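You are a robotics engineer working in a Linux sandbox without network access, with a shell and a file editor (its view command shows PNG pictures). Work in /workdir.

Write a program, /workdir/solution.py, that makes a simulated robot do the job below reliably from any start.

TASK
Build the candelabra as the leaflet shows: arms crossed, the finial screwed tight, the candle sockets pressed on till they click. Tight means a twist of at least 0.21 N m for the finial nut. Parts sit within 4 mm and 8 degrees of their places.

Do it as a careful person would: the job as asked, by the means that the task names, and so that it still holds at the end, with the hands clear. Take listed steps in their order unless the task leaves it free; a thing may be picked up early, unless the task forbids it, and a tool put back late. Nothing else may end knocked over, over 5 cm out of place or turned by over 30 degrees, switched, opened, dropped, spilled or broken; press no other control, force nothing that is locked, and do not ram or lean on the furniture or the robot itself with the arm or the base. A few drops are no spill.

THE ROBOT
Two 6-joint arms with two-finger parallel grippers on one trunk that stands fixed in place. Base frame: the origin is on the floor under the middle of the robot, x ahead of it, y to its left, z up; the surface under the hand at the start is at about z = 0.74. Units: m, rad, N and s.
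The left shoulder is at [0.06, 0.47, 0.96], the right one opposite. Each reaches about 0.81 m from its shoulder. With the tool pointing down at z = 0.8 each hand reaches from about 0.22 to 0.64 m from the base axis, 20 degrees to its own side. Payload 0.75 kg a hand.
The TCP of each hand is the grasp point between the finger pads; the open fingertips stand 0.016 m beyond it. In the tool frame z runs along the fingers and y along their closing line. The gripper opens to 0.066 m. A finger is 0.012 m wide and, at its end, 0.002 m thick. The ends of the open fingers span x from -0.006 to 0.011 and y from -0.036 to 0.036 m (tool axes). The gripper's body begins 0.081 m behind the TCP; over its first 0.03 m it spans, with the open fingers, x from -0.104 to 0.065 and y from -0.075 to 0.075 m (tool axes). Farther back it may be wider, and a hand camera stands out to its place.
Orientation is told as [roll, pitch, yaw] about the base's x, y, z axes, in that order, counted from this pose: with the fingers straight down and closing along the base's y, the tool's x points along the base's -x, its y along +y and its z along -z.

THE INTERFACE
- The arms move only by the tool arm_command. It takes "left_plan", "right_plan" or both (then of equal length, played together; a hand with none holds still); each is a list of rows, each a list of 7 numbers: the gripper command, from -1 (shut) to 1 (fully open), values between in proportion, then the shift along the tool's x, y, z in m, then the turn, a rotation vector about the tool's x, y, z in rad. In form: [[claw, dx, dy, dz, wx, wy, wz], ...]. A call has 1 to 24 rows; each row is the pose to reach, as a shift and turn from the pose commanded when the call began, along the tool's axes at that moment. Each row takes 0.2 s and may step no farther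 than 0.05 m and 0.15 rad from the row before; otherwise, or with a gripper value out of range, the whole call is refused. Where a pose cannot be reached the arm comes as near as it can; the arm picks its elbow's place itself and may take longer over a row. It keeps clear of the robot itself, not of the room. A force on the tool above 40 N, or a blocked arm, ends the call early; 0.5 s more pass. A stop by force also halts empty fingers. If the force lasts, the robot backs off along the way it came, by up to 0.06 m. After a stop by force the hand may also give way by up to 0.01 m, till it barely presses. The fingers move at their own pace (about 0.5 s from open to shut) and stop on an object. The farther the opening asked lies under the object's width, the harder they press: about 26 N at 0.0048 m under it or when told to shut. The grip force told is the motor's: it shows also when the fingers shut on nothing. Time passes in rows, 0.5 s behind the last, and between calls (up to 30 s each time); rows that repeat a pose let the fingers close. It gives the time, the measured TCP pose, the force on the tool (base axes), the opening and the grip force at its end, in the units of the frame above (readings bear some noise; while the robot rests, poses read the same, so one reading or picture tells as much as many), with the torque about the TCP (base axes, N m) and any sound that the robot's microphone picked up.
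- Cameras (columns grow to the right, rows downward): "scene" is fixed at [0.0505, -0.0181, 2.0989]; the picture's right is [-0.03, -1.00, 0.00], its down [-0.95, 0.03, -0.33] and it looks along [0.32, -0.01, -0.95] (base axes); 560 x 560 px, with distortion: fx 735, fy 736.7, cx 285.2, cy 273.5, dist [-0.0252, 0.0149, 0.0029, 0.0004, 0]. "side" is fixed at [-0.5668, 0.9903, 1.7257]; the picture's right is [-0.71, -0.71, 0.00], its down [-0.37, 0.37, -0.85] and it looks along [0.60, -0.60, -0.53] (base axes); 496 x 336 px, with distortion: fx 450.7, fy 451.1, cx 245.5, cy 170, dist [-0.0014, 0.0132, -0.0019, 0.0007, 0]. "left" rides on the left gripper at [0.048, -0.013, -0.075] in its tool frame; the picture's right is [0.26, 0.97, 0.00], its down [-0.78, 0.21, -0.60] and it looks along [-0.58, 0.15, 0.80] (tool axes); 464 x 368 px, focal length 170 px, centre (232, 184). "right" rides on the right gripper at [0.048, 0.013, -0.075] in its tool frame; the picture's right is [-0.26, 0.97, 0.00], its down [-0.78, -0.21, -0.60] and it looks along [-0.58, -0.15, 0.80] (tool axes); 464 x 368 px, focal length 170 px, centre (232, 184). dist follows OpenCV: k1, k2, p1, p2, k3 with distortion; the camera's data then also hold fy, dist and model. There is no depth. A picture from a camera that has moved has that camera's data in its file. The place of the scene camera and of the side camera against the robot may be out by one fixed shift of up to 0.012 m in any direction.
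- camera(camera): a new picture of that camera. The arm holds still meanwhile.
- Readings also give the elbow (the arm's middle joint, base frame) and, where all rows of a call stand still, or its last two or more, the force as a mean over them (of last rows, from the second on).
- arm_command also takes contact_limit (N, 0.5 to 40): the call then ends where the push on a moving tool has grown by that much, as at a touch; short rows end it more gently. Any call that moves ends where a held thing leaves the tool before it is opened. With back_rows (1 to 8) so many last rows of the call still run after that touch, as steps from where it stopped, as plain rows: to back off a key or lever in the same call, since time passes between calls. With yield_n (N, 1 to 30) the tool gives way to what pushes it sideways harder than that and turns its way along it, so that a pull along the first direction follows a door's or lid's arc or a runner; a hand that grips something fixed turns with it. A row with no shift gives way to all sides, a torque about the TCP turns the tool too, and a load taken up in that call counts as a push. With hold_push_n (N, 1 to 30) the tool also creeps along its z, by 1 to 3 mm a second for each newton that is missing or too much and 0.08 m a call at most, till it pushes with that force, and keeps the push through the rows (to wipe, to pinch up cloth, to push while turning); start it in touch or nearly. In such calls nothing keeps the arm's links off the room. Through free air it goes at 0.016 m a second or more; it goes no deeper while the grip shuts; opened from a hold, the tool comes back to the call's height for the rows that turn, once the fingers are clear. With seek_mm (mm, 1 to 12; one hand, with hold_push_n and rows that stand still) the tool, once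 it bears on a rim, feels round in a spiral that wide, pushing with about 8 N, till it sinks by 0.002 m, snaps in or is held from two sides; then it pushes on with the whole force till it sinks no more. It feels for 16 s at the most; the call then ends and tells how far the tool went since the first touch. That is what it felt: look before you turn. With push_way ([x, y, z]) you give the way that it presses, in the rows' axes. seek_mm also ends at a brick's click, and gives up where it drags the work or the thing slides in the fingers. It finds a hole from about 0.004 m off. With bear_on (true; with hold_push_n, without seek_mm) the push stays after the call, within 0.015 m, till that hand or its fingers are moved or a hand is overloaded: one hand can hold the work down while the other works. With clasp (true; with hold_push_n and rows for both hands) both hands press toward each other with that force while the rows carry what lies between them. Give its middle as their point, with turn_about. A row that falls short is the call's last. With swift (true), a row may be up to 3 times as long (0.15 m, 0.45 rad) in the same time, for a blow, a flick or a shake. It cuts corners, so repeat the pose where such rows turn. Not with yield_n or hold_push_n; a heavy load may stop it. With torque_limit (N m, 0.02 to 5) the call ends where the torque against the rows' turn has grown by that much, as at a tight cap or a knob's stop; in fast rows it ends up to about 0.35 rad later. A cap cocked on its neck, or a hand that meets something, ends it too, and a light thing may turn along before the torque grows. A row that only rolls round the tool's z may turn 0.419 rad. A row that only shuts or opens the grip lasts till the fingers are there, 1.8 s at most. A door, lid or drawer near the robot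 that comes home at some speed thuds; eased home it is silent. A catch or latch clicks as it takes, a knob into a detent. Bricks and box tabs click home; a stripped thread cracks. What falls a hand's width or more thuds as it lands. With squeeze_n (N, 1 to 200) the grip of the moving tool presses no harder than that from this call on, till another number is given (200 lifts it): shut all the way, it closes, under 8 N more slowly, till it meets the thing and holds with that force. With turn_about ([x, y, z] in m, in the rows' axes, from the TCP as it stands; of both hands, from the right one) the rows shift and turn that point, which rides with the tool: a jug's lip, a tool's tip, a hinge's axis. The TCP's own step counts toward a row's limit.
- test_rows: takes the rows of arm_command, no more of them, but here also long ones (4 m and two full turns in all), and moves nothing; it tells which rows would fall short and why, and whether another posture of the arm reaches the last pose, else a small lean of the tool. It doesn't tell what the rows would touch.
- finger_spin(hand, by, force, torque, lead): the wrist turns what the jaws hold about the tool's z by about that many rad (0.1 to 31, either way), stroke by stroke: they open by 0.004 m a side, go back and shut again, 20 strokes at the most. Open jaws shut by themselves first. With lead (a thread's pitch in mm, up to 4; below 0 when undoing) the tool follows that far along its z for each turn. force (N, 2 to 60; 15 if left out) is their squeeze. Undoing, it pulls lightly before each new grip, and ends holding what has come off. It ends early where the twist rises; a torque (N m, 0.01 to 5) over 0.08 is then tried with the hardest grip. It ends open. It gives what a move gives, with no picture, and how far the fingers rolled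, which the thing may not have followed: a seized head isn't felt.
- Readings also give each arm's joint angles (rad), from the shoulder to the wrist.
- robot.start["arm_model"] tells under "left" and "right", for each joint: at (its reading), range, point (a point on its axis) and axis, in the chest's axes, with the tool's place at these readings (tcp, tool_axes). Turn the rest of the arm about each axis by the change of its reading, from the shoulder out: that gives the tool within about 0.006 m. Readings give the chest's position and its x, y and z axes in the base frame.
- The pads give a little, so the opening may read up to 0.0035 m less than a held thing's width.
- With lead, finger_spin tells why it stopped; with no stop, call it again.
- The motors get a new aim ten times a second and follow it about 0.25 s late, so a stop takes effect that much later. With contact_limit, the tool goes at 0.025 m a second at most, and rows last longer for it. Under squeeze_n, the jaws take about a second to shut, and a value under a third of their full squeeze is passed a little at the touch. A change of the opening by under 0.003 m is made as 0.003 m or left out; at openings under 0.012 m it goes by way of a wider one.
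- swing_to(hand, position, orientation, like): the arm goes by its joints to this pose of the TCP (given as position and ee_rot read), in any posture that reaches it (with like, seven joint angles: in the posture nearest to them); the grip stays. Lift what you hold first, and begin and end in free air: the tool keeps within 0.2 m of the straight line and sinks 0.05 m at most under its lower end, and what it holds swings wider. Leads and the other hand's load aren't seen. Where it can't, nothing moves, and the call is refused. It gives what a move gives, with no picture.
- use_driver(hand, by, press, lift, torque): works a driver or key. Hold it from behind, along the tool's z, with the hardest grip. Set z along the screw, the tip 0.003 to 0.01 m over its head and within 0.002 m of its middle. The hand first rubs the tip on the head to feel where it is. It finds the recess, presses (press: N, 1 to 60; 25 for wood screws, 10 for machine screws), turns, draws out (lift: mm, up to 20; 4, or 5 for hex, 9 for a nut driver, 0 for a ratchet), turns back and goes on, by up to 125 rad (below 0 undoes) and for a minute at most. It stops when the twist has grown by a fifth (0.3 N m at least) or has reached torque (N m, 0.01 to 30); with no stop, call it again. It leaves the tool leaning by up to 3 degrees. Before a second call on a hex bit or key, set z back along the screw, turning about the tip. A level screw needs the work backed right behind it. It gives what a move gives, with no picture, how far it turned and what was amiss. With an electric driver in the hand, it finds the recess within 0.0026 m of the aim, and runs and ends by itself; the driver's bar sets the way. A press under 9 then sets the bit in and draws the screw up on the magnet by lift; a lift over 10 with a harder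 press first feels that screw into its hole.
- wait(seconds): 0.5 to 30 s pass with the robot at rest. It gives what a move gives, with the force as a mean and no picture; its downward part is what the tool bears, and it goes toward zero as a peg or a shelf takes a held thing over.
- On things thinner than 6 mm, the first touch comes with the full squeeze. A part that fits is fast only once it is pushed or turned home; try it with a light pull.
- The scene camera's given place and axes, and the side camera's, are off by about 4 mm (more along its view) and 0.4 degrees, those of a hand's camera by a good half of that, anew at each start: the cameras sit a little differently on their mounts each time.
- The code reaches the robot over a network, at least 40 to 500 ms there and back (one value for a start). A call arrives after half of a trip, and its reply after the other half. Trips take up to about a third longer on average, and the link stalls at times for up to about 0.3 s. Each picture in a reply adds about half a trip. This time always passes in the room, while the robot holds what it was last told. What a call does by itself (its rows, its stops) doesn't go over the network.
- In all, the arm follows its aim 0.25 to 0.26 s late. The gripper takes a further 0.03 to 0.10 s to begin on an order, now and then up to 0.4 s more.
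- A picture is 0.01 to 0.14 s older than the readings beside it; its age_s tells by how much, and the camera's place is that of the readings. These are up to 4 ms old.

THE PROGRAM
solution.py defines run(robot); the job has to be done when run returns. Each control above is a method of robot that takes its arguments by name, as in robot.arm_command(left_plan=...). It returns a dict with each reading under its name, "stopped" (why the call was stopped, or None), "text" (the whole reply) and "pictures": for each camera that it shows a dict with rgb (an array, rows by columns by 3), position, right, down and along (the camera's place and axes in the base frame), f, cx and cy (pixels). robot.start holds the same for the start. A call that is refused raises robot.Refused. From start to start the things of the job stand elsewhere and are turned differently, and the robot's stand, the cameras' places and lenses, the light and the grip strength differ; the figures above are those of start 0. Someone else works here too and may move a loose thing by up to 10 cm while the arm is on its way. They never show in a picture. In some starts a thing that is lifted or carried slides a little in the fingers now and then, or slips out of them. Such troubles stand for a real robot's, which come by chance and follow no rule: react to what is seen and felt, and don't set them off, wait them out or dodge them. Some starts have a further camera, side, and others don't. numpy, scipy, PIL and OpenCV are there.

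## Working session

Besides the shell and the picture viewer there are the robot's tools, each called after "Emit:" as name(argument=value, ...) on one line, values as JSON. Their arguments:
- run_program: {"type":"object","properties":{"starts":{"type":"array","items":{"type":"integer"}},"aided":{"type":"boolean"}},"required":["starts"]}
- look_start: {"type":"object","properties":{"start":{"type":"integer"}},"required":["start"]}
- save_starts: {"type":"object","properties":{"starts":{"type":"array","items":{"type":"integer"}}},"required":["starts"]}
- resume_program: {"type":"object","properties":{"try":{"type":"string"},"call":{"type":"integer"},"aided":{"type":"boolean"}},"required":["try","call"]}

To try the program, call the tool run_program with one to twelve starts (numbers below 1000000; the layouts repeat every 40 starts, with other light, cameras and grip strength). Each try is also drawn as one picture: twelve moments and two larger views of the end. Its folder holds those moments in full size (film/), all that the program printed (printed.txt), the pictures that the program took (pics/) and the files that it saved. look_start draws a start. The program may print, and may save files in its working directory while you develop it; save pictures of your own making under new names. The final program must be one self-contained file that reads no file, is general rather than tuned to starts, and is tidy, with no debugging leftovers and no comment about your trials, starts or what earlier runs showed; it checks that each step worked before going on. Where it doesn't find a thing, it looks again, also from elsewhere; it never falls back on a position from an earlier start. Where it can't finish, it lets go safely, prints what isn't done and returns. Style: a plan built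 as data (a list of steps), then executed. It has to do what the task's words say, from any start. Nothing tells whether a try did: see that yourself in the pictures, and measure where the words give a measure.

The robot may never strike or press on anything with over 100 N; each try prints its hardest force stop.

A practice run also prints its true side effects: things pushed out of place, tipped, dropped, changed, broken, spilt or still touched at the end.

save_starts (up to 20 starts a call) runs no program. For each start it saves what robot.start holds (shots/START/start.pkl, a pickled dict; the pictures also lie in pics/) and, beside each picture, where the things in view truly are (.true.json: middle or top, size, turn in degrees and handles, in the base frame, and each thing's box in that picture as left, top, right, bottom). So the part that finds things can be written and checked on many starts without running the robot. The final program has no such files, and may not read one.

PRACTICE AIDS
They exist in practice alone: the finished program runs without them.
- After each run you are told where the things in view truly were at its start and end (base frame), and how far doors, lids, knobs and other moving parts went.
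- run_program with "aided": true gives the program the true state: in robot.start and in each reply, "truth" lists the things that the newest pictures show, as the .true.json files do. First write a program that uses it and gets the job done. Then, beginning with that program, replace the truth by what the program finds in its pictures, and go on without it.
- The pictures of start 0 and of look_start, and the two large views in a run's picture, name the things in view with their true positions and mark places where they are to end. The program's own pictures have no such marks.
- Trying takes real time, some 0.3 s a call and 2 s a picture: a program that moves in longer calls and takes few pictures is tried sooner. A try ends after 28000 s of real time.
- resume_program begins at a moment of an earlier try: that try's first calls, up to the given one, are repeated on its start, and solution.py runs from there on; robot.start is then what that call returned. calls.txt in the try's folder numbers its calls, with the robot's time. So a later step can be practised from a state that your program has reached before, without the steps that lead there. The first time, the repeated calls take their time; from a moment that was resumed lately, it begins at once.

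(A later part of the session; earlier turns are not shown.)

```bash
cd /workdir && grep -v "gone\|find_\|gauge\|scan\|sink\|inspect\|held \[" runs/045_start3/printed_full.txt | cut -c1-135 | head -75
```

```text
[151 0s] == step 2 thread the first purple bead real 1
[151 0s]   pick purple bead [0.4615 0.3846] left cost 0.05 lean 0.15 -> [ 0.3323 -0.      0.8397]
[153 231s]    fit 0 confirm purple bead sup 0.94 d [1.  0.3 0. ] [0. 0. 0.]
[163 248s]   DROP purple bead [0.4662 0.3831 0.8396]
[165 250s] Could not thread the first purple bead: dropped.
[179 277s]    fit 22 identify purple bead 3 views sup 0.91 [0.4449 0.3399 0.754 ] tilt 0 yaw 0
[179 277s] == step 2 thread the first purple bead real 18
[179 277s]   pick purple bead [0.4449 0.3399] left cost 0.08 lean 0.15 -> [ 0.3323 -0.      0.8397]
[182 288s]    fit 23 confirm purple bead sup 0.86 d [ 0.  -0.4  0. ] [0. 0. 0.]
[191 301s]   DROP purple bead [0.4841 0.3701 0.8428]
[193 303s] Could not thread the first purple bead: dropped.
[207 330s]    fit 45 identify purple bead 3 views sup 0.85 [0.4053 0.3866 0.7576] tilt 55 yaw -109
[207 330s] == step 2 thread the first purple bead real 35
[207 330s]   pick purple bead [0.255  0.2268] left cost 0.25 lean 0.00 -> [ 0.3323 -0.      0.8397]
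[210 341s]    fit 46 confirm purple bead sup 0.78 d [0.1 0.1 0. ] [0. 0. 0.]
[233 378s] == step 3 thread the spacer real 50
[233 378s]   pick spacer [0.5522 0.4017] left cost 0.22 lean 0.15 -> [0.3303 0.0002 0.8385]
[235 383s]    fit 54 confirm spacer sup 0.98 d [1.6 0.4 0. ] [0. 0. 0.]
[246 397s]   DROP spacer [0.5567 0.3985 0.8393]
[248 399s] Could not thread the spacer: dropped.
[262 425s]    fit 75 identify spacer 3 views sup 0.92 [0.5481 0.4344 0.7465] tilt 0 yaw 0
[262 425s] == step 3 thread the spacer real 64
[262 425s]   pick spacer [0.5481 0.4344] left cost 0.22 lean 0.15 -> [0.3303 0.0002 0.8385]
[264 429s]    fit 76 confirm spacer sup 0.98 d [0.2 0.2 0. ] [0. 0. 0.]
[283 454s] == step 4 thread the pink bead real 74
[283 454s]   pick pink bead [0.5286 0.3117] left cost 0.05 lean 0.15 -> [0.3308 0.0007 0.8381]
[285 458s]    fit 84 confirm pink bead sup 0.88 d [0.6 0.1 0. ] [0. 0. 0.]
[297 473s]   DROP pink bead [0.5256 0.308  0.839 ]
[299 475s] Could not thread the pink bead: dropped.
[314 502s]    fit 104 identify pink bead 3 views sup 0.82 [0.5191 0.3522 0.7579] tilt 90 yaw -38
[314 502s] == step 4 thread the pink bead real 91
[314 502s]   pick pink bead [0.5081 0.3609] left cost 3.67 lean 0.00 -> [0.503  0.3429 0.7579]
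[316 510s]    fit 105 confirm pink bead sup 0.92 d [ 0.4 -1.1  0. ] [0.  0.  2.1]
[329 525s]    fit 108 confirm pink bead sup 0.83 d [-0.4 -0.1  0. ] [ 0.  -0.  -0.8]
[329 525s]   pick pink bead [0.5016 0.3432] left cost 1.71 lean 0.67 -> [0.495 0.34  0.74 ]
[331 528s]    fit 109 confirm pink bead sup 1.00 d [-0.4 -0.3  0. ] [ 0.  -0.   0.7]
[353 553s]   ! arm_command ["left hand out of reach, approached as far as the arm can: row 1 (row 1: the arm can't take that pose from 
[355 554s]    fit 112 confirm pink bead sup 0.92 d [-0.7 -1.2  0. ] [0. 0. 0.]
[355 554s]   pick pink bead [0.4988 0.3395] left cost 0.05 lean 0.15 -> [0.3308 0.0007 0.8381]
[357 560s]    fit 113 confirm pink bead sup 0.87 d [-0.1  1.3  0. ] [0. 0. 0.]
[363 566s]   ! arm_command ['stops so far: 1, the hardest at 40 N', 'stopped in row 1 (left hand): the force on the tool passed its lim
[363 566s] Could not thread the pink bead: the left arm stopped: stopped in row 1 (left hand): the force on the tool passed its limit a
[370 577s] == step 4 thread the pink bead real 117
[370 577s]   pick pink bead [0.4987 0.3407] left cost 0.05 lean 0.15 -> [0.3308 0.0007 0.8381]
[372 582s]    fit 133 confirm pink bead sup 0.87 d [-0.2  0.3  0. ] [0. 0. 0.]
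[391 608s] == step 5 thread the first arm real 128
[391 608s]   pick arm [0.4663 0.2124] left cost 0.50 lean 0.15 -> [0.3309 0.0004 0.8529]
[393 611s]    fit 141 confirm arm sup 0.85 d [0.8 0.2 0. ] [0. 0. 0.]
[405 625s]   DROP arm [0.4957 0.2341 0.8391]
[407 627s] Could not thread the first arm: dropped.
[422 656s]    fit 160 identify arm 3 views sup 0.83 [0.4903 0.2406 0.747 ] tilt 0 yaw 0
[422 656s] == step 5 thread the first arm real 144
[422 656s]   pick arm [0.4903 0.2406] left cost 0.50 lean 0.15 -> [0.3309 0.0004 0.8529]
[424 660s]    fit 161 confirm arm sup 0.86 d [ 0.1 -0.2  0. ] [ 0.   0.  -0.2]
[436 672s]   ! arm_command ['stops so far: 1, the hardest at 40 N', 'stopped in row 5 (left hand): the held thing left the tool; the co
[436 672s] Could not thread the first arm: the left arm stopped: stopped in row 5 (left hand): the held thing left the tool; the comman
[451 701s]    fit 180 identify arm 3 views sup 0.15 [0.352  0.4978 0.747 ] tilt 0 yaw 0
[458 716s]    fit 181 identify arm 3 views sup 0.17 [0.4787 0.5041 0.747 ] tilt 0 yaw 0
[460 720s]    fit 182 identify arm 1 views sup 0.47 [0.6796 0.1482 0.747 ] tilt 0 yaw 0
[507 789s]    fit 183 identify arm 1 views sup 0.41 [0.6715 0.0504 0.747 ] tilt 0 yaw 0
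[511 796s]    fit 184 identify arm 2 views sup 0.25 [0.6487 0.4898 0.747 ] tilt 0 yaw 0
[518 811s]    fit 185 identify arm 3 views sup 0.17 [0.3685 0.4974 0.747 ] tilt 0 yaw 0
[518 811s] == step 5 thread the first arm real 195
[518 811s]   pick arm [0.3245 0.3312] left cost 0.51 lean 0.15 -> [0.3309 0.0004 0.8529]
[521 820s]    fit 186 confirm arm sup 0.83 d [-2.   0.1  0. ] [0.  0.  2.2]
[540 848s] == step 6 thread the second purple bead real 207
[540 848s]   pick purple bead [0.409  0.3975] left cost 0.58 lean 0.36 -> [0.405 0.4   0.74 ]
[542 853s]    fit 196 confirm purple bead sup 0.87 d [1.3 0.5 0. ] [ 0.  -0.  -3.6]
[558 870s]    fit 199 confirm purple bead sup 1.00 d [-0.3  0.5  0. ] [0. 0. 0.]
[558 870s]   pick purple bead [0.4053 0.4001] left cost 0.18 lean 0.00 -> [0.3308 0.0012 0.8671]
[560 875s]    fit 200 confirm purple bead sup 0.93 d [ 0.  -0.4  0. ] [0. 0. 0.]
[575 895s] == step 7 thread the second arm across the first real 223
[575 895s] Could not thread the second arm across the first: no arm is to be seen.
[590 925s]    fit 226 identify arm 3 views sup 0.15 [0.3738 0.4976 0.747 ] tilt 0 yaw 0
[597 940s]    fit 227 identify arm 3 views sup 0.15 [0.4867 0.4975 0.747 ] tilt 0 yaw 0
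```

```bash
cd /workdir; ls; wc -l src/*.py dev/*.py
```

```text
an1.py
an2.py
dev
exp1.py
fitk.py
kin.py
lay.py
mf.py
mk.py
mos.py
mv.py
off.py
pics
rect.py
runs
sfm.py
shots
show.py
solution.py
src
st.py
start0
stats.py
t.py
t1.py
t_cal.py
t_det.py
t_e.py
t_f.py
t_plan.py
t_rim.py
t_rim2.py
truecam.py
v
    70 src/a_base.py
   433 src/b_vision.py
   302 src/c_arm.py
   363 src/d_bench.py
   166 src/e_hands.py
   356 src/f_job.py
    65 src/g_run.py
    62 dev/aid.py
   107 dev/core0.py
    12 dev/drop.py
    11 dev/e10.py
    20 dev/e11.py
     7 dev/e12.py
    16 dev/e13.py
    18 dev/e14.py
    14 dev/e15.py
    20 dev/e16.py
    29 dev/e17.py
    14 dev/e18.py
    19 dev/e19.py
    22 dev/e2.py
    15 dev/e20.py
    24 dev/e3.py
    34 dev/e4.py
    14 dev/e5.py
     9 dev/e6.py
    20 dev/e7.py
    19 dev/e8.py
    24 dev/e9.py
     8 dev/park.py
   112 dev/wrap.py
    11 dev/x1.py
     5 dev/xlib.py
  2421 total
```

```bash
cd /workdir; cat src/a_base.py src/b_vision.py
```

```text
"""Build the candelabra of the leaflet with two arms.

The parts are found in the scene camera's picture and then serve as landmarks to calibrate both arms and
their cameras. The job itself is the list PLAN, which is worked off step by step; every step is checked.
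"""
import collections
import contextlib
import functools
import itertools

import cv2
import numpy as np
from scipy.optimize import least_squares, linear_sum_assignment
from scipy.spatial.transform import Rotation

TABLE = 0.74
UP = np.array([0.0, 0.0, 1.0])
DOWNWARD = np.diag([-1.0, 1.0, -1.0])


class Failed(Exception):
    """A step did not work; it may be tried again."""


# ---------------------------------------------------------------- geometry

def turn(vector):
    return cv2.Rodrigues(np.asarray(vector, float))[0]


def turn_of(matrix):
    return Rotation.from_matrix(matrix).as_rotvec()


def rz(angle):
    c, s = np.cos(angle), np.sin(angle)
    return np.array([[c, -s, 0], [s, c, 0], [0, 0, 1]])


def ry(angle):
    c, s = np.cos(angle), np.sin(angle)
    return np.array([[c, 0, s], [0, 1, 0], [-s, 0, c]])


def wrap(angle, period=2 * np.pi):
    return (angle + period / 2) % period - period / 2


def level(angle):
    """The horizontal unit vector at this angle."""
    return np.array([np.cos(angle), np.sin(angle), 0.0])


def bearing(vector):
    return np.arctan2(vector[1], vector[0])


def apart(a, b):
    """The horizontal distance between two points."""
    return np.hypot(a[0] - b[0], a[1] - b[1])


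def attitude(heading, lean=0.0):
    """Tool axes: fingers down, then leaned forward along the heading; they close across it."""
    return rz(heading) @ ry(-lean) @ DOWNWARD


def ramp(value, low, high):
    return np.clip((value - low) / (high - low), 0, 1)


# ---------------------------------------------------------------- the parts

def annulus(inner, outer, *centres):
    return lambda u, v: np.any([abs(np.hypot(u - c, v) - (inner + outer) / 2) <= (outer - inner) / 2
                                for c in centres or (0,)], axis=0)


def strips(u0, u1, v0, v1):
    return lambda u, v: (abs(u) >= u0) & (abs(u) <= u1) & (abs(v) >= v0) & (abs(v) <= v1)


def rectangle(u, v, z):
    corners = [(u, v, z), (-u, v, z), (-u, -v, z), (u, -v, z)]
    return list(zip(corners, corners[1:] + corners[:1]))


def solid(*circles, sides=28, x=0.0):
    """The corners of the convex solid that these circles (radius, height) span."""
    angles = (np.arange(sides) + 0.5) * 2 * np.pi / sides
    return np.vstack([np.c_[x + r * np.cos(angles), r * np.sin(angles), z + 0 * angles] for r, z in circles])


PIN, FLANGE, PIN_TOP = 0.095, 0.031, 0.047
COLLAR, SQUARE_TOP, ROD_TOP = 0.034, 0.154, 0.169
WITHIN_REACH = (0.14, -0.66), (0.8, 0.62)
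CANDLE_HOLES = (-0.078, -0.026, 0.026, 0.078)
MAT, GREY, PURPLE, PINK, WARM, BRIGHT, DIM, SOLID = range(8)

# Each kind of part, upright with its origin under its middle:
#   rims   circles (radius, height, offset along x) and
#   lines  straight edges that show from above,
#   hulls  convex solids whose outlines show,
#   zones  what a map from above shows at a height round it (tone, height, region),
#   body   upright cylinders (offset along x, radius, height) that enclose it,
#   grip   its width between the fingers, the height at which they hold it and how far beyond the TCP that is,
#   leans  how far the hand may lean for that, if not as it likes,
#   period the turn after which it looks the same, if it is not round,
#   rough  how far its facets stray from a round outline.
# One that may fall over also has
#   tilts  the angles at which it comes to rest,
#   sides  the solids and
#   soles  the circles underneath that show then, and
#   fallen its zones when it lies on its side.
BEAD = dict(hulls=[solid((0.0117, 0.028), (0.018, 0.019), (0.018, 0.009))], rims=[(0.006, 0.028, 0)], rough=0.0005,
            body=[(0, 0.019, 0.028)], grip=(0.037, 0.014, 0.005), tilts=(0.96, np.pi / 2), soles=[(0.006, 0, 0)],
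            sides=[solid((0.0117, 0.028), (0.018, 0.019), (0.018, 0.009), (0.0117, 0))])
KINDS = {
    'foot': dict(rims=[(0.07, 0.014, 0), (0.03, 0.023, 0)], grip=(0.009, 0.058, 0.005), leans=(0.75, 0.85, 0.95),
                 body=[(0, 0.07, 0.014), (0, 0.03, 0.024), (0, 0.014, COLLAR)],
                 zones=[(GREY, 0.012, annulus(0, 0.064)), (BRIGHT, 0.012, annulus(0.02, 0.06)),
                        (MAT, 0.008, annulus(0.076, 0.083))]),
    'rod': dict(hulls=[solid((0.0053, COLLAR), (0.0053, SQUARE_TOP - 0.001), sides=4),
                       solid((0.0025, SQUARE_TOP + 0.004), (0.0025, ROD_TOP), sides=12)], body=[(0, 0.005, ROD_TOP)]),
    'rack': dict(lines=rectangle(0.105, 0.0275, 0.025), period=np.pi,
                 body=[(x, 0.032, 0.027) for x in np.linspace(-0.085, 0.085, 7)],
                 zones=[(WARM, 0.025, strips(0, 0.1, 0, 0.022)), (MAT, 0.02, strips(0, 0.1, 0.035, 0.042)),
                        (MAT, 0.02, strips(0.112, 0.12, 0, 0.025))]),
    'arm': dict(rims=[(0.0145, 0.014, 0), (0.011, FLANGE, -PIN), (0.011, FLANGE, PIN)],
                hulls=[solid((0.0035, FLANGE + 0.003), (0.0035, PIN_TOP), sides=12, x=x) for x in (-PIN, PIN)],
                lines=rectangle(0.004, 0.004, 0.014) + [((0.016 * s, y, 0.011), (0.062 * s, y, 0.011))
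                                                        for s in (-1, 1) for y in (-0.006, 0.006)],
                period=np.pi, grip=(0.029, 0.009, 0.009), leans=(0, 0.15, 0.3, 0.45),
                body=[(0, 0.0145, 0.014)] + [(x * s, r, h) for s in (-1, 1) for x, r, h in (
                    (0.022, 0.007, 0.012), (0.034, 0.007, 0.012), (0.046, 0.007, 0.012), (0.058, 0.007, 0.012),
                    (0.07, 0.007, 0.016), (0.08, 0.007, 0.024), (PIN, 0.011, FLANGE), (PIN, 0.004, PIN_TOP))],
                zones=[(GREY, 0.011, strips(0, 0.066, 0, 0.004)), (MAT, 0.011, strips(0.022, 0.07, 0.011, 0.016)),
                       (GREY, 0.014, annulus(0.007, 0.012)), (GREY, FLANGE, annulus(0, 0.009, -PIN, PIN))]),
    'pin': dict(rims=[(0.011, 0, 0)], hulls=[solid((0.0035, 0.003), (0.0035, PIN_TOP - FLANGE), sides=12)],
                body=[(0, 0.0035, PIN_TOP - FLANGE)]),
    'purple bead': dict(BEAD, zones=[(PURPLE, 0.018, annulus(0.011, 0.016)), (MAT, 0.016, annulus(0.024, 0.028))]),
    'pink bead': dict(BEAD, zones=[(PINK, 0.018, annulus(0.011, 0.016)), (MAT, 0.016, annulus(0.024, 0.028))]),
    'finial': dict(hulls=[solid((0.011, 0), (0.011, 0.0135), (0.0144, 0.02), (0.0144, 0.029), (0.0015, 0.044))],
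                   body=[(0, 0.015, 0.044)], grip=(0.028, 0.0245, 0.005), leans=(0,), rough=0.0006,
                   zones=[(PINK, 0.026, annulus(0, 0.011)), (MAT, 0.024, annulus(0.02, 0.024))], tilts=(np.pi / 2,),
                   sides=[solid((0.011, 0), (0.011, 0.0135), (0.0144, 0.02), (0.0144, 0.029), (0.0015, 0.044))],
                   soles=[(0.011, 0, 0), (0.0025, 0, 0)],
                   fallen=[(PINK, 0.018, annulus(0, 0.01, -0.004)), (GREY, 0.02, annulus(0, 0.006, 0.015)),
                           (MAT, 0.015, strips(0, 0.02, 0.02, 0.024))]),
    'spacer': dict(rims=[(0.0158, 0.013, 0), (0.006, 0.013, 0)], body=[(0, 0.016, 0.013)], grip=(0.03, 0.009, 0.009),
                   zones=[(GREY, 0.013, annulus(0.008, 0.013)), (BRIGHT, 0.013, annulus(0.008, 0.012)),
                          (DIM, 0.013, annulus(0, 0.003)), (MAT, 0.012, annulus(0.021, 0.025))]),
    'ring': dict(rims=[(0.0255, 0.014, 0), (0.0228, 0.014, 0), (0.004, 0.005, 0)], body=[(0, 0.026, 0.014)],
                 grip=(0.051, 0.009, 0.009),
                 zones=[(GREY, 0.008, annulus(0.008, 0.017)), (GREY, 0.012, annulus(0.018, 0.023)),
                        (MAT, 0.012, annulus(0.032, 0.037))], tilts=(np.pi,),
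                 sides=[solid((0.0255, 0.014), (0.0255, 0.005), (0.014, 0))], soles=[(0.014, 0, 0), (0.004, 0, 0)]),
    'socket': dict(rims=[(0.014, 0.035, 0), (0.0108, 0.035, 0)], body=[(0, 0.014, 0.035)], grip=(0.027, 0.026, 0.006),
                   zones=[(GREY, 0.035, annulus(0.009, 0.012)), (GREY, 0.03, annulus(0, 0.006)),
                          (MAT, 0.035, annulus(0.018, 0.022))], tilts=(np.pi / 2, np.pi),
                   sides=[solid((0.0095, 0), (0.014, 0.015), (0.014, 0.035))], soles=[(0.0095, 0, 0), (0.0035, 0, 0)],
                   fallen=[(SOLID, 0.022, strips(0, 0.014, 0, 0.007)), (MAT, 0.015, strips(0, 0.018, 0.02, 0.024)),
                           (MAT, 0.015, strips(0.024, 0.028, 0, 0.012))]),
    'candle': dict(hulls=[solid((0.01, 0), (0.01, 0.089))], rims=[(0.01, 0.089, 0)], grip=(0.02, 0.066, 0.006),
                   body=[(0, 0.01, 0.089), (0, 0.004, 0.109)], tilts=(np.pi / 2,), soles=[(0.01, 0, 0)],
                   zones=[(SOLID, height, annulus(0, 0.007)) for height in (0.02, 0.055, 0.089)],
                   sides=[solid((0.01, 0), (0.01, 0.089)), solid((0.003, 0.094), (0.0035, 0.099), (0.0005, 0.109))],
                   fallen=[(SOLID, 0.015, strips(0, 0.042, 0, 0.006)), (MAT, 0.01, strips(0, 0.045, 0.015, 0.019)),
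                           (MAT, 0.01, strips(0.052, 0.058, 0.007, 0.012))]),
}


class Part:
    def __init__(self, kind, position, axes=None):
        self.kind, self.shape = kind, KINDS[kind]
        self.p = np.array(position, float)
        self.R = np.eye(3) if axes is None else axes

    @property
    def yaw(self):
        return bearing(self.R[:, 0])

    @property
    def upright(self):
        return self.R[2, 2] > 0.9

    def at(self, x=0.0, z=0.0):
        return self.p + self.R @ [x, 0, z]

    @property
    def middle(self):
        return self.at(0, self.shape['body'][0][2] / 2)

    def moved(self, position, axes=None):
        return Part(self.kind, position, self.R if axes is None else axes)

    def outline(self, view):
        """Points on the edges that the part shows in this view, and the edges' directions there."""
        points, along = [np.zeros((0, 3))], [np.zeros((0, 3))]
        eye = (view.c - self.p) @ self.R[:, 2]
        for radius, z, x in [rim for rim in self.shape.get('rims', ()) if eye > rim[1]] + \
                [rim for rim in self.shape.get('soles', ()) if eye < rim[1]]:
            angles = np.linspace(0, 2 * np.pi, int(12 + 1500 * radius), endpoint=False)
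            c, s = np.cos(angles), np.sin(angles)
            points.append(np.c_[x + radius * c, radius * s, z + 0 * c])
            along.append(np.c_[-s, c, 0 * c])
        lines = list(self.shape.get('lines', ()))
        for cloud in self.shape.get('hulls' if self.upright else 'sides', ()):
            pixels = np.float32(view.project(self.p + cloud @ self.R.T))
            corners = cloud[cv2.convexHull(pixels, returnPoints=False)[:, 0]]
            lines += zip(corners, np.roll(corners, 1, axis=0))
        for a, b in lines:
            step = np.subtract(b, a)
            count = int(np.linalg.norm(step) / 0.004) + 1
            points.append(a + np.outer((np.arange(count) + 0.5) / count, step))
            along.append(np.tile(step / np.linalg.norm(step), (count, 1)))
        return self.p + np.vstack(points) @ self.R.T, np.vstack(along) @ self.R.T


def resting(kind, place, axes):
    """A part that rests on the table with these axes and with its middle over this place."""
    part = Part(kind, np.zeros(3), axes)
    lowest = 0 if part.upright else (np.vstack(part.shape['sides']) @ axes[2]).min()
    return part.moved(np.r_[(place - part.middle)[:2], TABLE - lowest])


# ---------------------------------------------------------------- pictures

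class View:
    """A picture from a pinhole camera at c with the axes R; `free` marks where nothing of the robot is."""

    def __init__(self, picture):
        self.f, self.middle = picture['f'], np.array([picture['cx'], picture['cy']]) - 0.5
        self.c = np.array(picture['position'], float)
        self.R = Rotation.from_matrix(np.array([picture[k] for k in ('right', 'down', 'along')]).T).as_matrix()
        rgb = np.float32(picture['rgb'])
        self.free = np.ones(rgb.shape[:2], np.float32)
        if 'dist' in picture:
            def lens(fy):
                return np.array([[self.f, 0, self.middle[0]], [0, fy, self.middle[1]], [0, 0, 1]])
            rgb, self.free = (cv2.undistort(image, lens(picture['fy']), np.array(picture['dist'], float), None, lens(self.f))
                              for image in (rgb, self.free))
        self.rgb = cv2.GaussianBlur(rgb, (0, 0), 0.6)

    def project(self, points):
        local = (np.asarray(points) - self.c) @ self.R
        return local[..., :2] / np.maximum(local[..., 2:], 0.01) * self.f + self.middle

    def on_plane(self, pixel, z):
        ray = self.R @ np.r_[(np.asarray(pixel) - self.middle) / self.f, 1]
        return self.c + ray * (z - self.c[2]) / ray[2]

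    @staticmethod
    def sample(image, pixels):
        return cv2.remap(image, np.float32(pixels[..., 0]), np.float32(pixels[..., 1]), cv2.INTER_LINEAR)

    def region(self, points):
        """The pixels within the outline of these points."""
        outline = cv2.convexHull(np.int32(np.clip(self.project(points), -4000, 4000)))
        return cv2.fillConvexPoly(np.zeros(self.free.shape, np.uint8), outline, 1)

    def hide(self, parts):
        for x, y, radius, bottom, top in cylinders(*parts):
            self.free[self.region(solid((radius + 0.003, bottom), (radius + 0.003, top)) + [x, y, 0]) > 0] = 0

    def hide_fingers(self, fingers):
        near = cv2.dilate(sum(map(self.region, fingers)), np.ones((25, 25)))
        light = self.rgb.max(axis=2)
        dark = np.uint8(near * (light < max(0.42 * np.median(light[near == 0]), 1.6 * np.median(light[near > 0]))))
        dark = cv2.morphologyEx(dark, cv2.MORPH_OPEN, np.ones((3, 3)))
        self.free[cv2.dilate(dark, np.ones((5, 5))) > 0] = 0

    def tones(self):
        """Green, blue and brightness of each pixel, as logarithms against those of the mat."""
        red, green, blue = np.moveaxis(np.log(self.rgb + 10), 2, 0)
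        tones = np.dstack([green - (red + blue) / 2, blue - red, (red + green + blue) / 3])
        mat = tones[(tones[..., 0] > 0.1) & (abs(tones[..., 1]) < 0.25)]
        return tones - np.float32(np.median(mat, axis=0) if len(mat) else (0.16, 0, 4.8))

    def colours(self):
        """How much each pixel looks like MAT, GREY, PURPLE, PINK, WARM, BRIGHT, DIM and anything SOLID."""
        green, blue, light = np.moveaxis(self.tones(), 2, 0)
        solid = ramp(np.hypot(green, blue / 2), 0.055, 0.115)
        gem = ramp(-green, 0.26, 0.36)
        warm = ramp(-blue, 0.18, 0.3) * (1 - gem)
        pink = gem * ramp(-blue, -0.1, 0.1)
        return np.float32(np.dstack([1 - solid, solid * (1 - gem) * (1 - warm), gem - pink, pink, warm,
                                     ramp(light, -0.3, 0.2), ramp(-light, -0.55, -0.1), solid]))


class Map:
    """What several views show on level planes over a rectangle of the table."""
    CELL = 0.002

    def __init__(self, views, low, high):
        self.x, self.y = (np.arange(low[k], high[k], self.CELL) for k in (0, 1))
        self.views = [(view, view.colours()) for view in views]
        self.layers = {}

    def layer(self, height):
        if height not in self.layers:
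            points = np.stack(np.broadcast_arrays(self.x[:, None], self.y[None, :], TABLE + height), axis=-1)
            total, weights = 0, 1e-6
            for view, colours in self.views:
                pixels, distance = view.project(points), np.linalg.norm(points - view.c, axis=-1)
                steep = ramp((view.c[2] - TABLE - height) / distance, 0.5, 0.9)
                weight = np.float32(view.sample(view.free, pixels) * steep ** 2 * (view.f / distance / 500) ** 2)[..., None]
                total = total + weight * np.dstack([view.sample(colours[..., k:k + 4], pixels) for k in (0, 4)])
                weights = weights + weight
            self.layers[height] = total / np.maximum(weights, 0.02)
        return self.layers[height]

    def score(self, zones, period=None):
        """For each cell: how well a part with these zones fits there (0 to 1), and its best yaw."""
        grid = np.arange(-64, 65) * self.CELL
        best, yaws = np.zeros((2, len(self.x), len(self.y)), np.float32)
        for yaw in np.arange(0, period, 0.07) if period else [0.0]:
            u, v, _ = np.moveaxis(np.stack(np.broadcast_arrays(grid[:, None], grid[None, :], 0), axis=-1) @ rz(yaw), 2, 0)
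            score = 1
            for tone, height, region in zones:
                kernel = np.float32(region(u, v))
                trim = 64 - np.abs(np.argwhere(kernel) - 64).max()
                kernel = kernel[trim:129 - trim, trim:129 - trim]
                score = score * cv2.filter2D(np.ascontiguousarray(self.layer(height)[..., tone]), -1,
                                             kernel / kernel.sum(), borderType=cv2.BORDER_CONSTANT)
            yaws[score > best] = yaw
            best = np.maximum(best, score)
        return cv2.GaussianBlur(best, (0, 0), 0.8), yaws

    def point(self, cell):
        return np.array([self.x[cell[0]], self.y[cell[1]], TABLE])

    def covered(self, part, margin):
        return np.any([np.hypot(self.x[:, None] - x, self.y[None, :] - y) < radius + margin
                       for x, y, radius, _, _ in cylinders(part)], axis=0)


def cylinders(*parts):
    """Upright cylinders (x, y, radius, bottom, top) that enclose the parts."""
    found = []
    for part in parts:
        for x, radius, height in part.shape['body']:
            if part.upright:
                found.append((*part.at(x)[:2], radius, part.p[2], part.p[2] + height))
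            else:
                found += [(*p[:2], radius, p[2] - radius, p[2] + radius)
                          for p in (part.at(x, z) for z in np.linspace(0.008, height - 0.008, 5))]
    return np.array(found).reshape(-1, 5)


def unhidden(points, eye, parts):
    """Which of the points are seen from the eye past these parts."""
    x, y, radius, bottom, top = cylinders(*parts).T[:, :, None]
    ray = eye - points
    first, last = (np.clip((z - points[:, 2]) / np.maximum(ray[:, 2], 1e-4), 0, 1) for z in (bottom, top))
    x, y = x - points[:, 0], y - points[:, 1]
    nearest = np.clip((x * ray[:, 0] + y * ray[:, 1]) / (ray[:, 0] ** 2 + ray[:, 1] ** 2), first, last)
    inside = np.hypot(x - nearest * ray[:, 0], y - nearest * ray[:, 1]) < radius + 0.001
    return ~np.any(inside & (last > first + 0.005), axis=0)


def edges(parts, view, others):
    """The points of the parts' edges that the view shows, and the edges' directions there."""
    found = []
    for part in parts:
        points, along = part.outline(view)
        seen = view.sample(view.free, view.project(points)[None])[0] > 0.99
        seen &= unhidden(points, view.c, [other for other in (*parts, *others) if other is not part])
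        found.append((points[seen], along[seen]))
    return [np.vstack(column) for column in zip(*found)]


def edge_profiles(parts, views, freedom, others, span):
    """For the points of the parts' edges: how many pixels each freedom moves them across the edge, the contrast at
    offsets of up to `span` pixels (by default as far as the freedom takes them), and how sharp they can be."""
    seen, rough = [], parts[0].shape.get('rough', 0.0003)
    for view in views:
        points, along = edges(parts, view, others)
        if len(points) >= 8:
            pixels = view.project(points)
            tangent = view.project(points + 1e-4 * along) - pixels
            tangent /= np.linalg.norm(tangent, axis=1, keepdims=True) + 1e-12
            normal = tangent[:, ::-1] * [1, -1]
            shifted = [view.project(points + 0.01 * (f[:3] + np.cross(f[3:], points - parts[0].p))) for f in freedom]
            seen.append((view, pixels, tangent, normal, ((np.array(shifted) - pixels) * normal).sum(axis=2).T / 0.01,
                         np.hypot(0.5, rough * view.f / np.linalg.norm(points - view.c, axis=1))))
    if not seen:
        return None
    slope, blur = (np.concatenate([entry[k] for entry in seen]) for k in (4, 5))
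    span = span or np.clip(np.ceil(1.6 * np.linalg.norm(slope, axis=1).max()), 2, 24)
    offsets, strengths = np.arange(-span - 1, span + 1.01, 0.5), []
    for view, pixels, tangent, normal, _, _ in seen:
        across = pixels[:, None] + offsets[None, :, None] * normal[:, None]
        profile = sum(view.sample(view.rgb, across + k * tangent[:, None]) for k in (-1, 0, 1)) / 3
        light = profile.mean(axis=2, keepdims=True)
        profile = light + 2.2 * (profile - light)
        strengths.append(np.linalg.norm(profile[:, 2:] - profile[:, :-2], axis=2) / (light.mean(axis=1) + 25))
    return slope, np.vstack(strengths), offsets[1:-1], blur


def fit(parts, views, freedom, others=()):
    """Move the parts as one along `freedom` (rows of a shift and a turn, each as large as it may be off) until their
    edges lie on those of the pictures. Gives the share of the edges that this confirms."""
    freedom, moved, support = np.array(freedom, float), 0, 0.0
    for span in (None, 2.0, 2.0, 1.5):
        profiles = edge_profiles(parts, views, freedom, others, span)
        if profiles is None:
            return 0.0
        slope, strength, offsets, blur = profiles
        rows = np.arange(len(slope))
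        if span is None:
            count = (61, 41, 17, 9, 5, 5)[len(freedom) - 1]
            guesses = np.array(list(itertools.product(np.linspace(-1.5, 1.5, count), repeat=len(freedom))))
            cells = np.rint((guesses @ slope.T - offsets[0]) / 0.5).astype(int) + 1
            merit = np.pad(strength / (strength + 0.15), ((0, 0), (1, 1)))[rows, np.clip(cells, 0, len(offsets) + 1)]
            step = guesses[np.argmax(merit.mean(axis=1) - 0.004 * (guesses ** 2).sum(axis=1))]
        else:
            inner = strength[:, 1:-1]
            peaks = inner * ((inner >= strength[:, :-2]) & (inner > strength[:, 2:]))
            k = np.argmax(peaks * np.exp(-(offsets[1:-1] / span) ** 2), axis=1) + 1
            before, peak, after = strength[rows, k - 1], peaks[rows, k - 1], strength[rows, k + 1]
            error = offsets[k] + 0.25 * (after - before) / np.maximum(2 * peak - before - after, 1e-6) * (peak > 0)
            trust, step = ramp(peak, 0.02, 0.12), np.zeros(len(freedom))
            for _ in range(4):
                weight = trust / (1 + ((error - slope @ step) / blur) ** 2) / 2
                step = np.linalg.solve(slope.T * weight @ slope + np.eye(len(freedom)),
                                       slope.T * weight @ error - moved)
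            support = np.mean(ramp(peak, 0.02, 0.06) * (abs(error - slope @ step) < 1.6 * blur))
        moved = moved + step
        pivot, shift, twist = parts[0].p, (step @ freedom)[:3], turn((step @ freedom)[3:])
        for part in parts:
            part.p, part.R = pivot + shift + twist @ (part.p - pivot), twist @ part.R
    return support


def shifts(*sizes):
    return [np.r_[size * axis, 0, 0, 0] for size, axis in zip(sizes, np.eye(3))]


def turning(axis, size, about=(0, 0, 0)):
    """The freedom to turn about an axis through the point `about`, counted from the part's origin."""
    return np.r_[np.cross(about, axis), axis] * size


def sliding(part, shift):
    """The freedom of a part that rests on the table."""
    freedom = shifts(shift, shift)
    if 'period' in part.shape:
        freedom.append(turning(UP, 12 * shift))
    elif abs(part.R[2, 2]) < 0.9:
        freedom.append(turning(UP, 2.5 * shift / part.shape['body'][0][2], part.middle - part.p))
    return freedom


def candidates(chart, kind, taken, count, lying):
    """The best places for a part of this kind, as (score, part), away from the parts `taken`."""
    shape, found = KINDS[kind], []
    score, yaws = chart.score(shape['fallen'], 2 * np.pi) if lying else chart.score(shape['zones'], shape.get('period'))
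    for part in taken:
        score[chart.covered(part, 0.008)] = 0
    for _ in range(count):
        cell = np.unravel_index(np.argmax(score), score.shape)
        part = resting(kind, chart.point(cell), rz(yaws[cell]) @ ry(-np.pi / 2 * lying))
        found.append((float(score[cell]), part))
        score[chart.covered(part, 0.008)] = 0
    return found


def identify(views, guess, others):
    """The pose in which a part near the guess agrees best with the views, as (support, part)."""
    rated = []
    for tilt in (0, *guess.shape.get('tilts', ())):
        for yaw in bearing(guess.R[:, 1]) - np.pi / 2 + np.arange(0, 6, np.pi / 6 if 0 < tilt < np.pi else 6):
            part = resting(guess.kind, guess.middle, rz(yaw) @ ry(-tilt))
            fit([part], views, sliding(part, 0.005), others)
            rated.append((fit([part], views, sliding(part, 0.0015), others), part))
    return max(rated, key=lambda entry: entry[0])


def detect(views, kinds, taken=()):
    """Find one part for each entry of `kinds`, lying as it comes in the kit, as far as the views show them."""
    chart, found, small = Map(views, *WITHIN_REACH), [], []
    for kind in KINDS:
        count = kinds.count(kind)
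        for score, part in candidates(chart, kind, [*taken, *found], count + 2, kind == 'finial') if count else ():
            if score > 0.2:
                part.score = score * fit([part], views, sliding(part, 0.002))
                small.append(part)
        if kind in ('foot', 'rack', 'arm'):
            found += sorted(small, key=lambda part: -part.score)[:count]
            small = []
    spots = []
    for part in small:
        spot = next((s for s in spots if apart(s[0].middle, part.middle) < 0.02), None)
        spots.append([part]) if spot is None else spot.append(part)
    wanted = [kind for kind in kinds if kind not in ('foot', 'rack', 'arm')]
    choice = [[max((p for p in spot if p.kind == kind), key=lambda p: p.score, default=None) for spot in spots]
              for kind in wanted]
    if spots and wanted:
        merit = [[part.score if part else 0 for part in row] for row in choice]
        found += [choice[i][j] for i, j in zip(*linear_sum_assignment(merit, maximize=True)) if choice[i][j]]
    return [part for part in found if part.score > 0.1]
```

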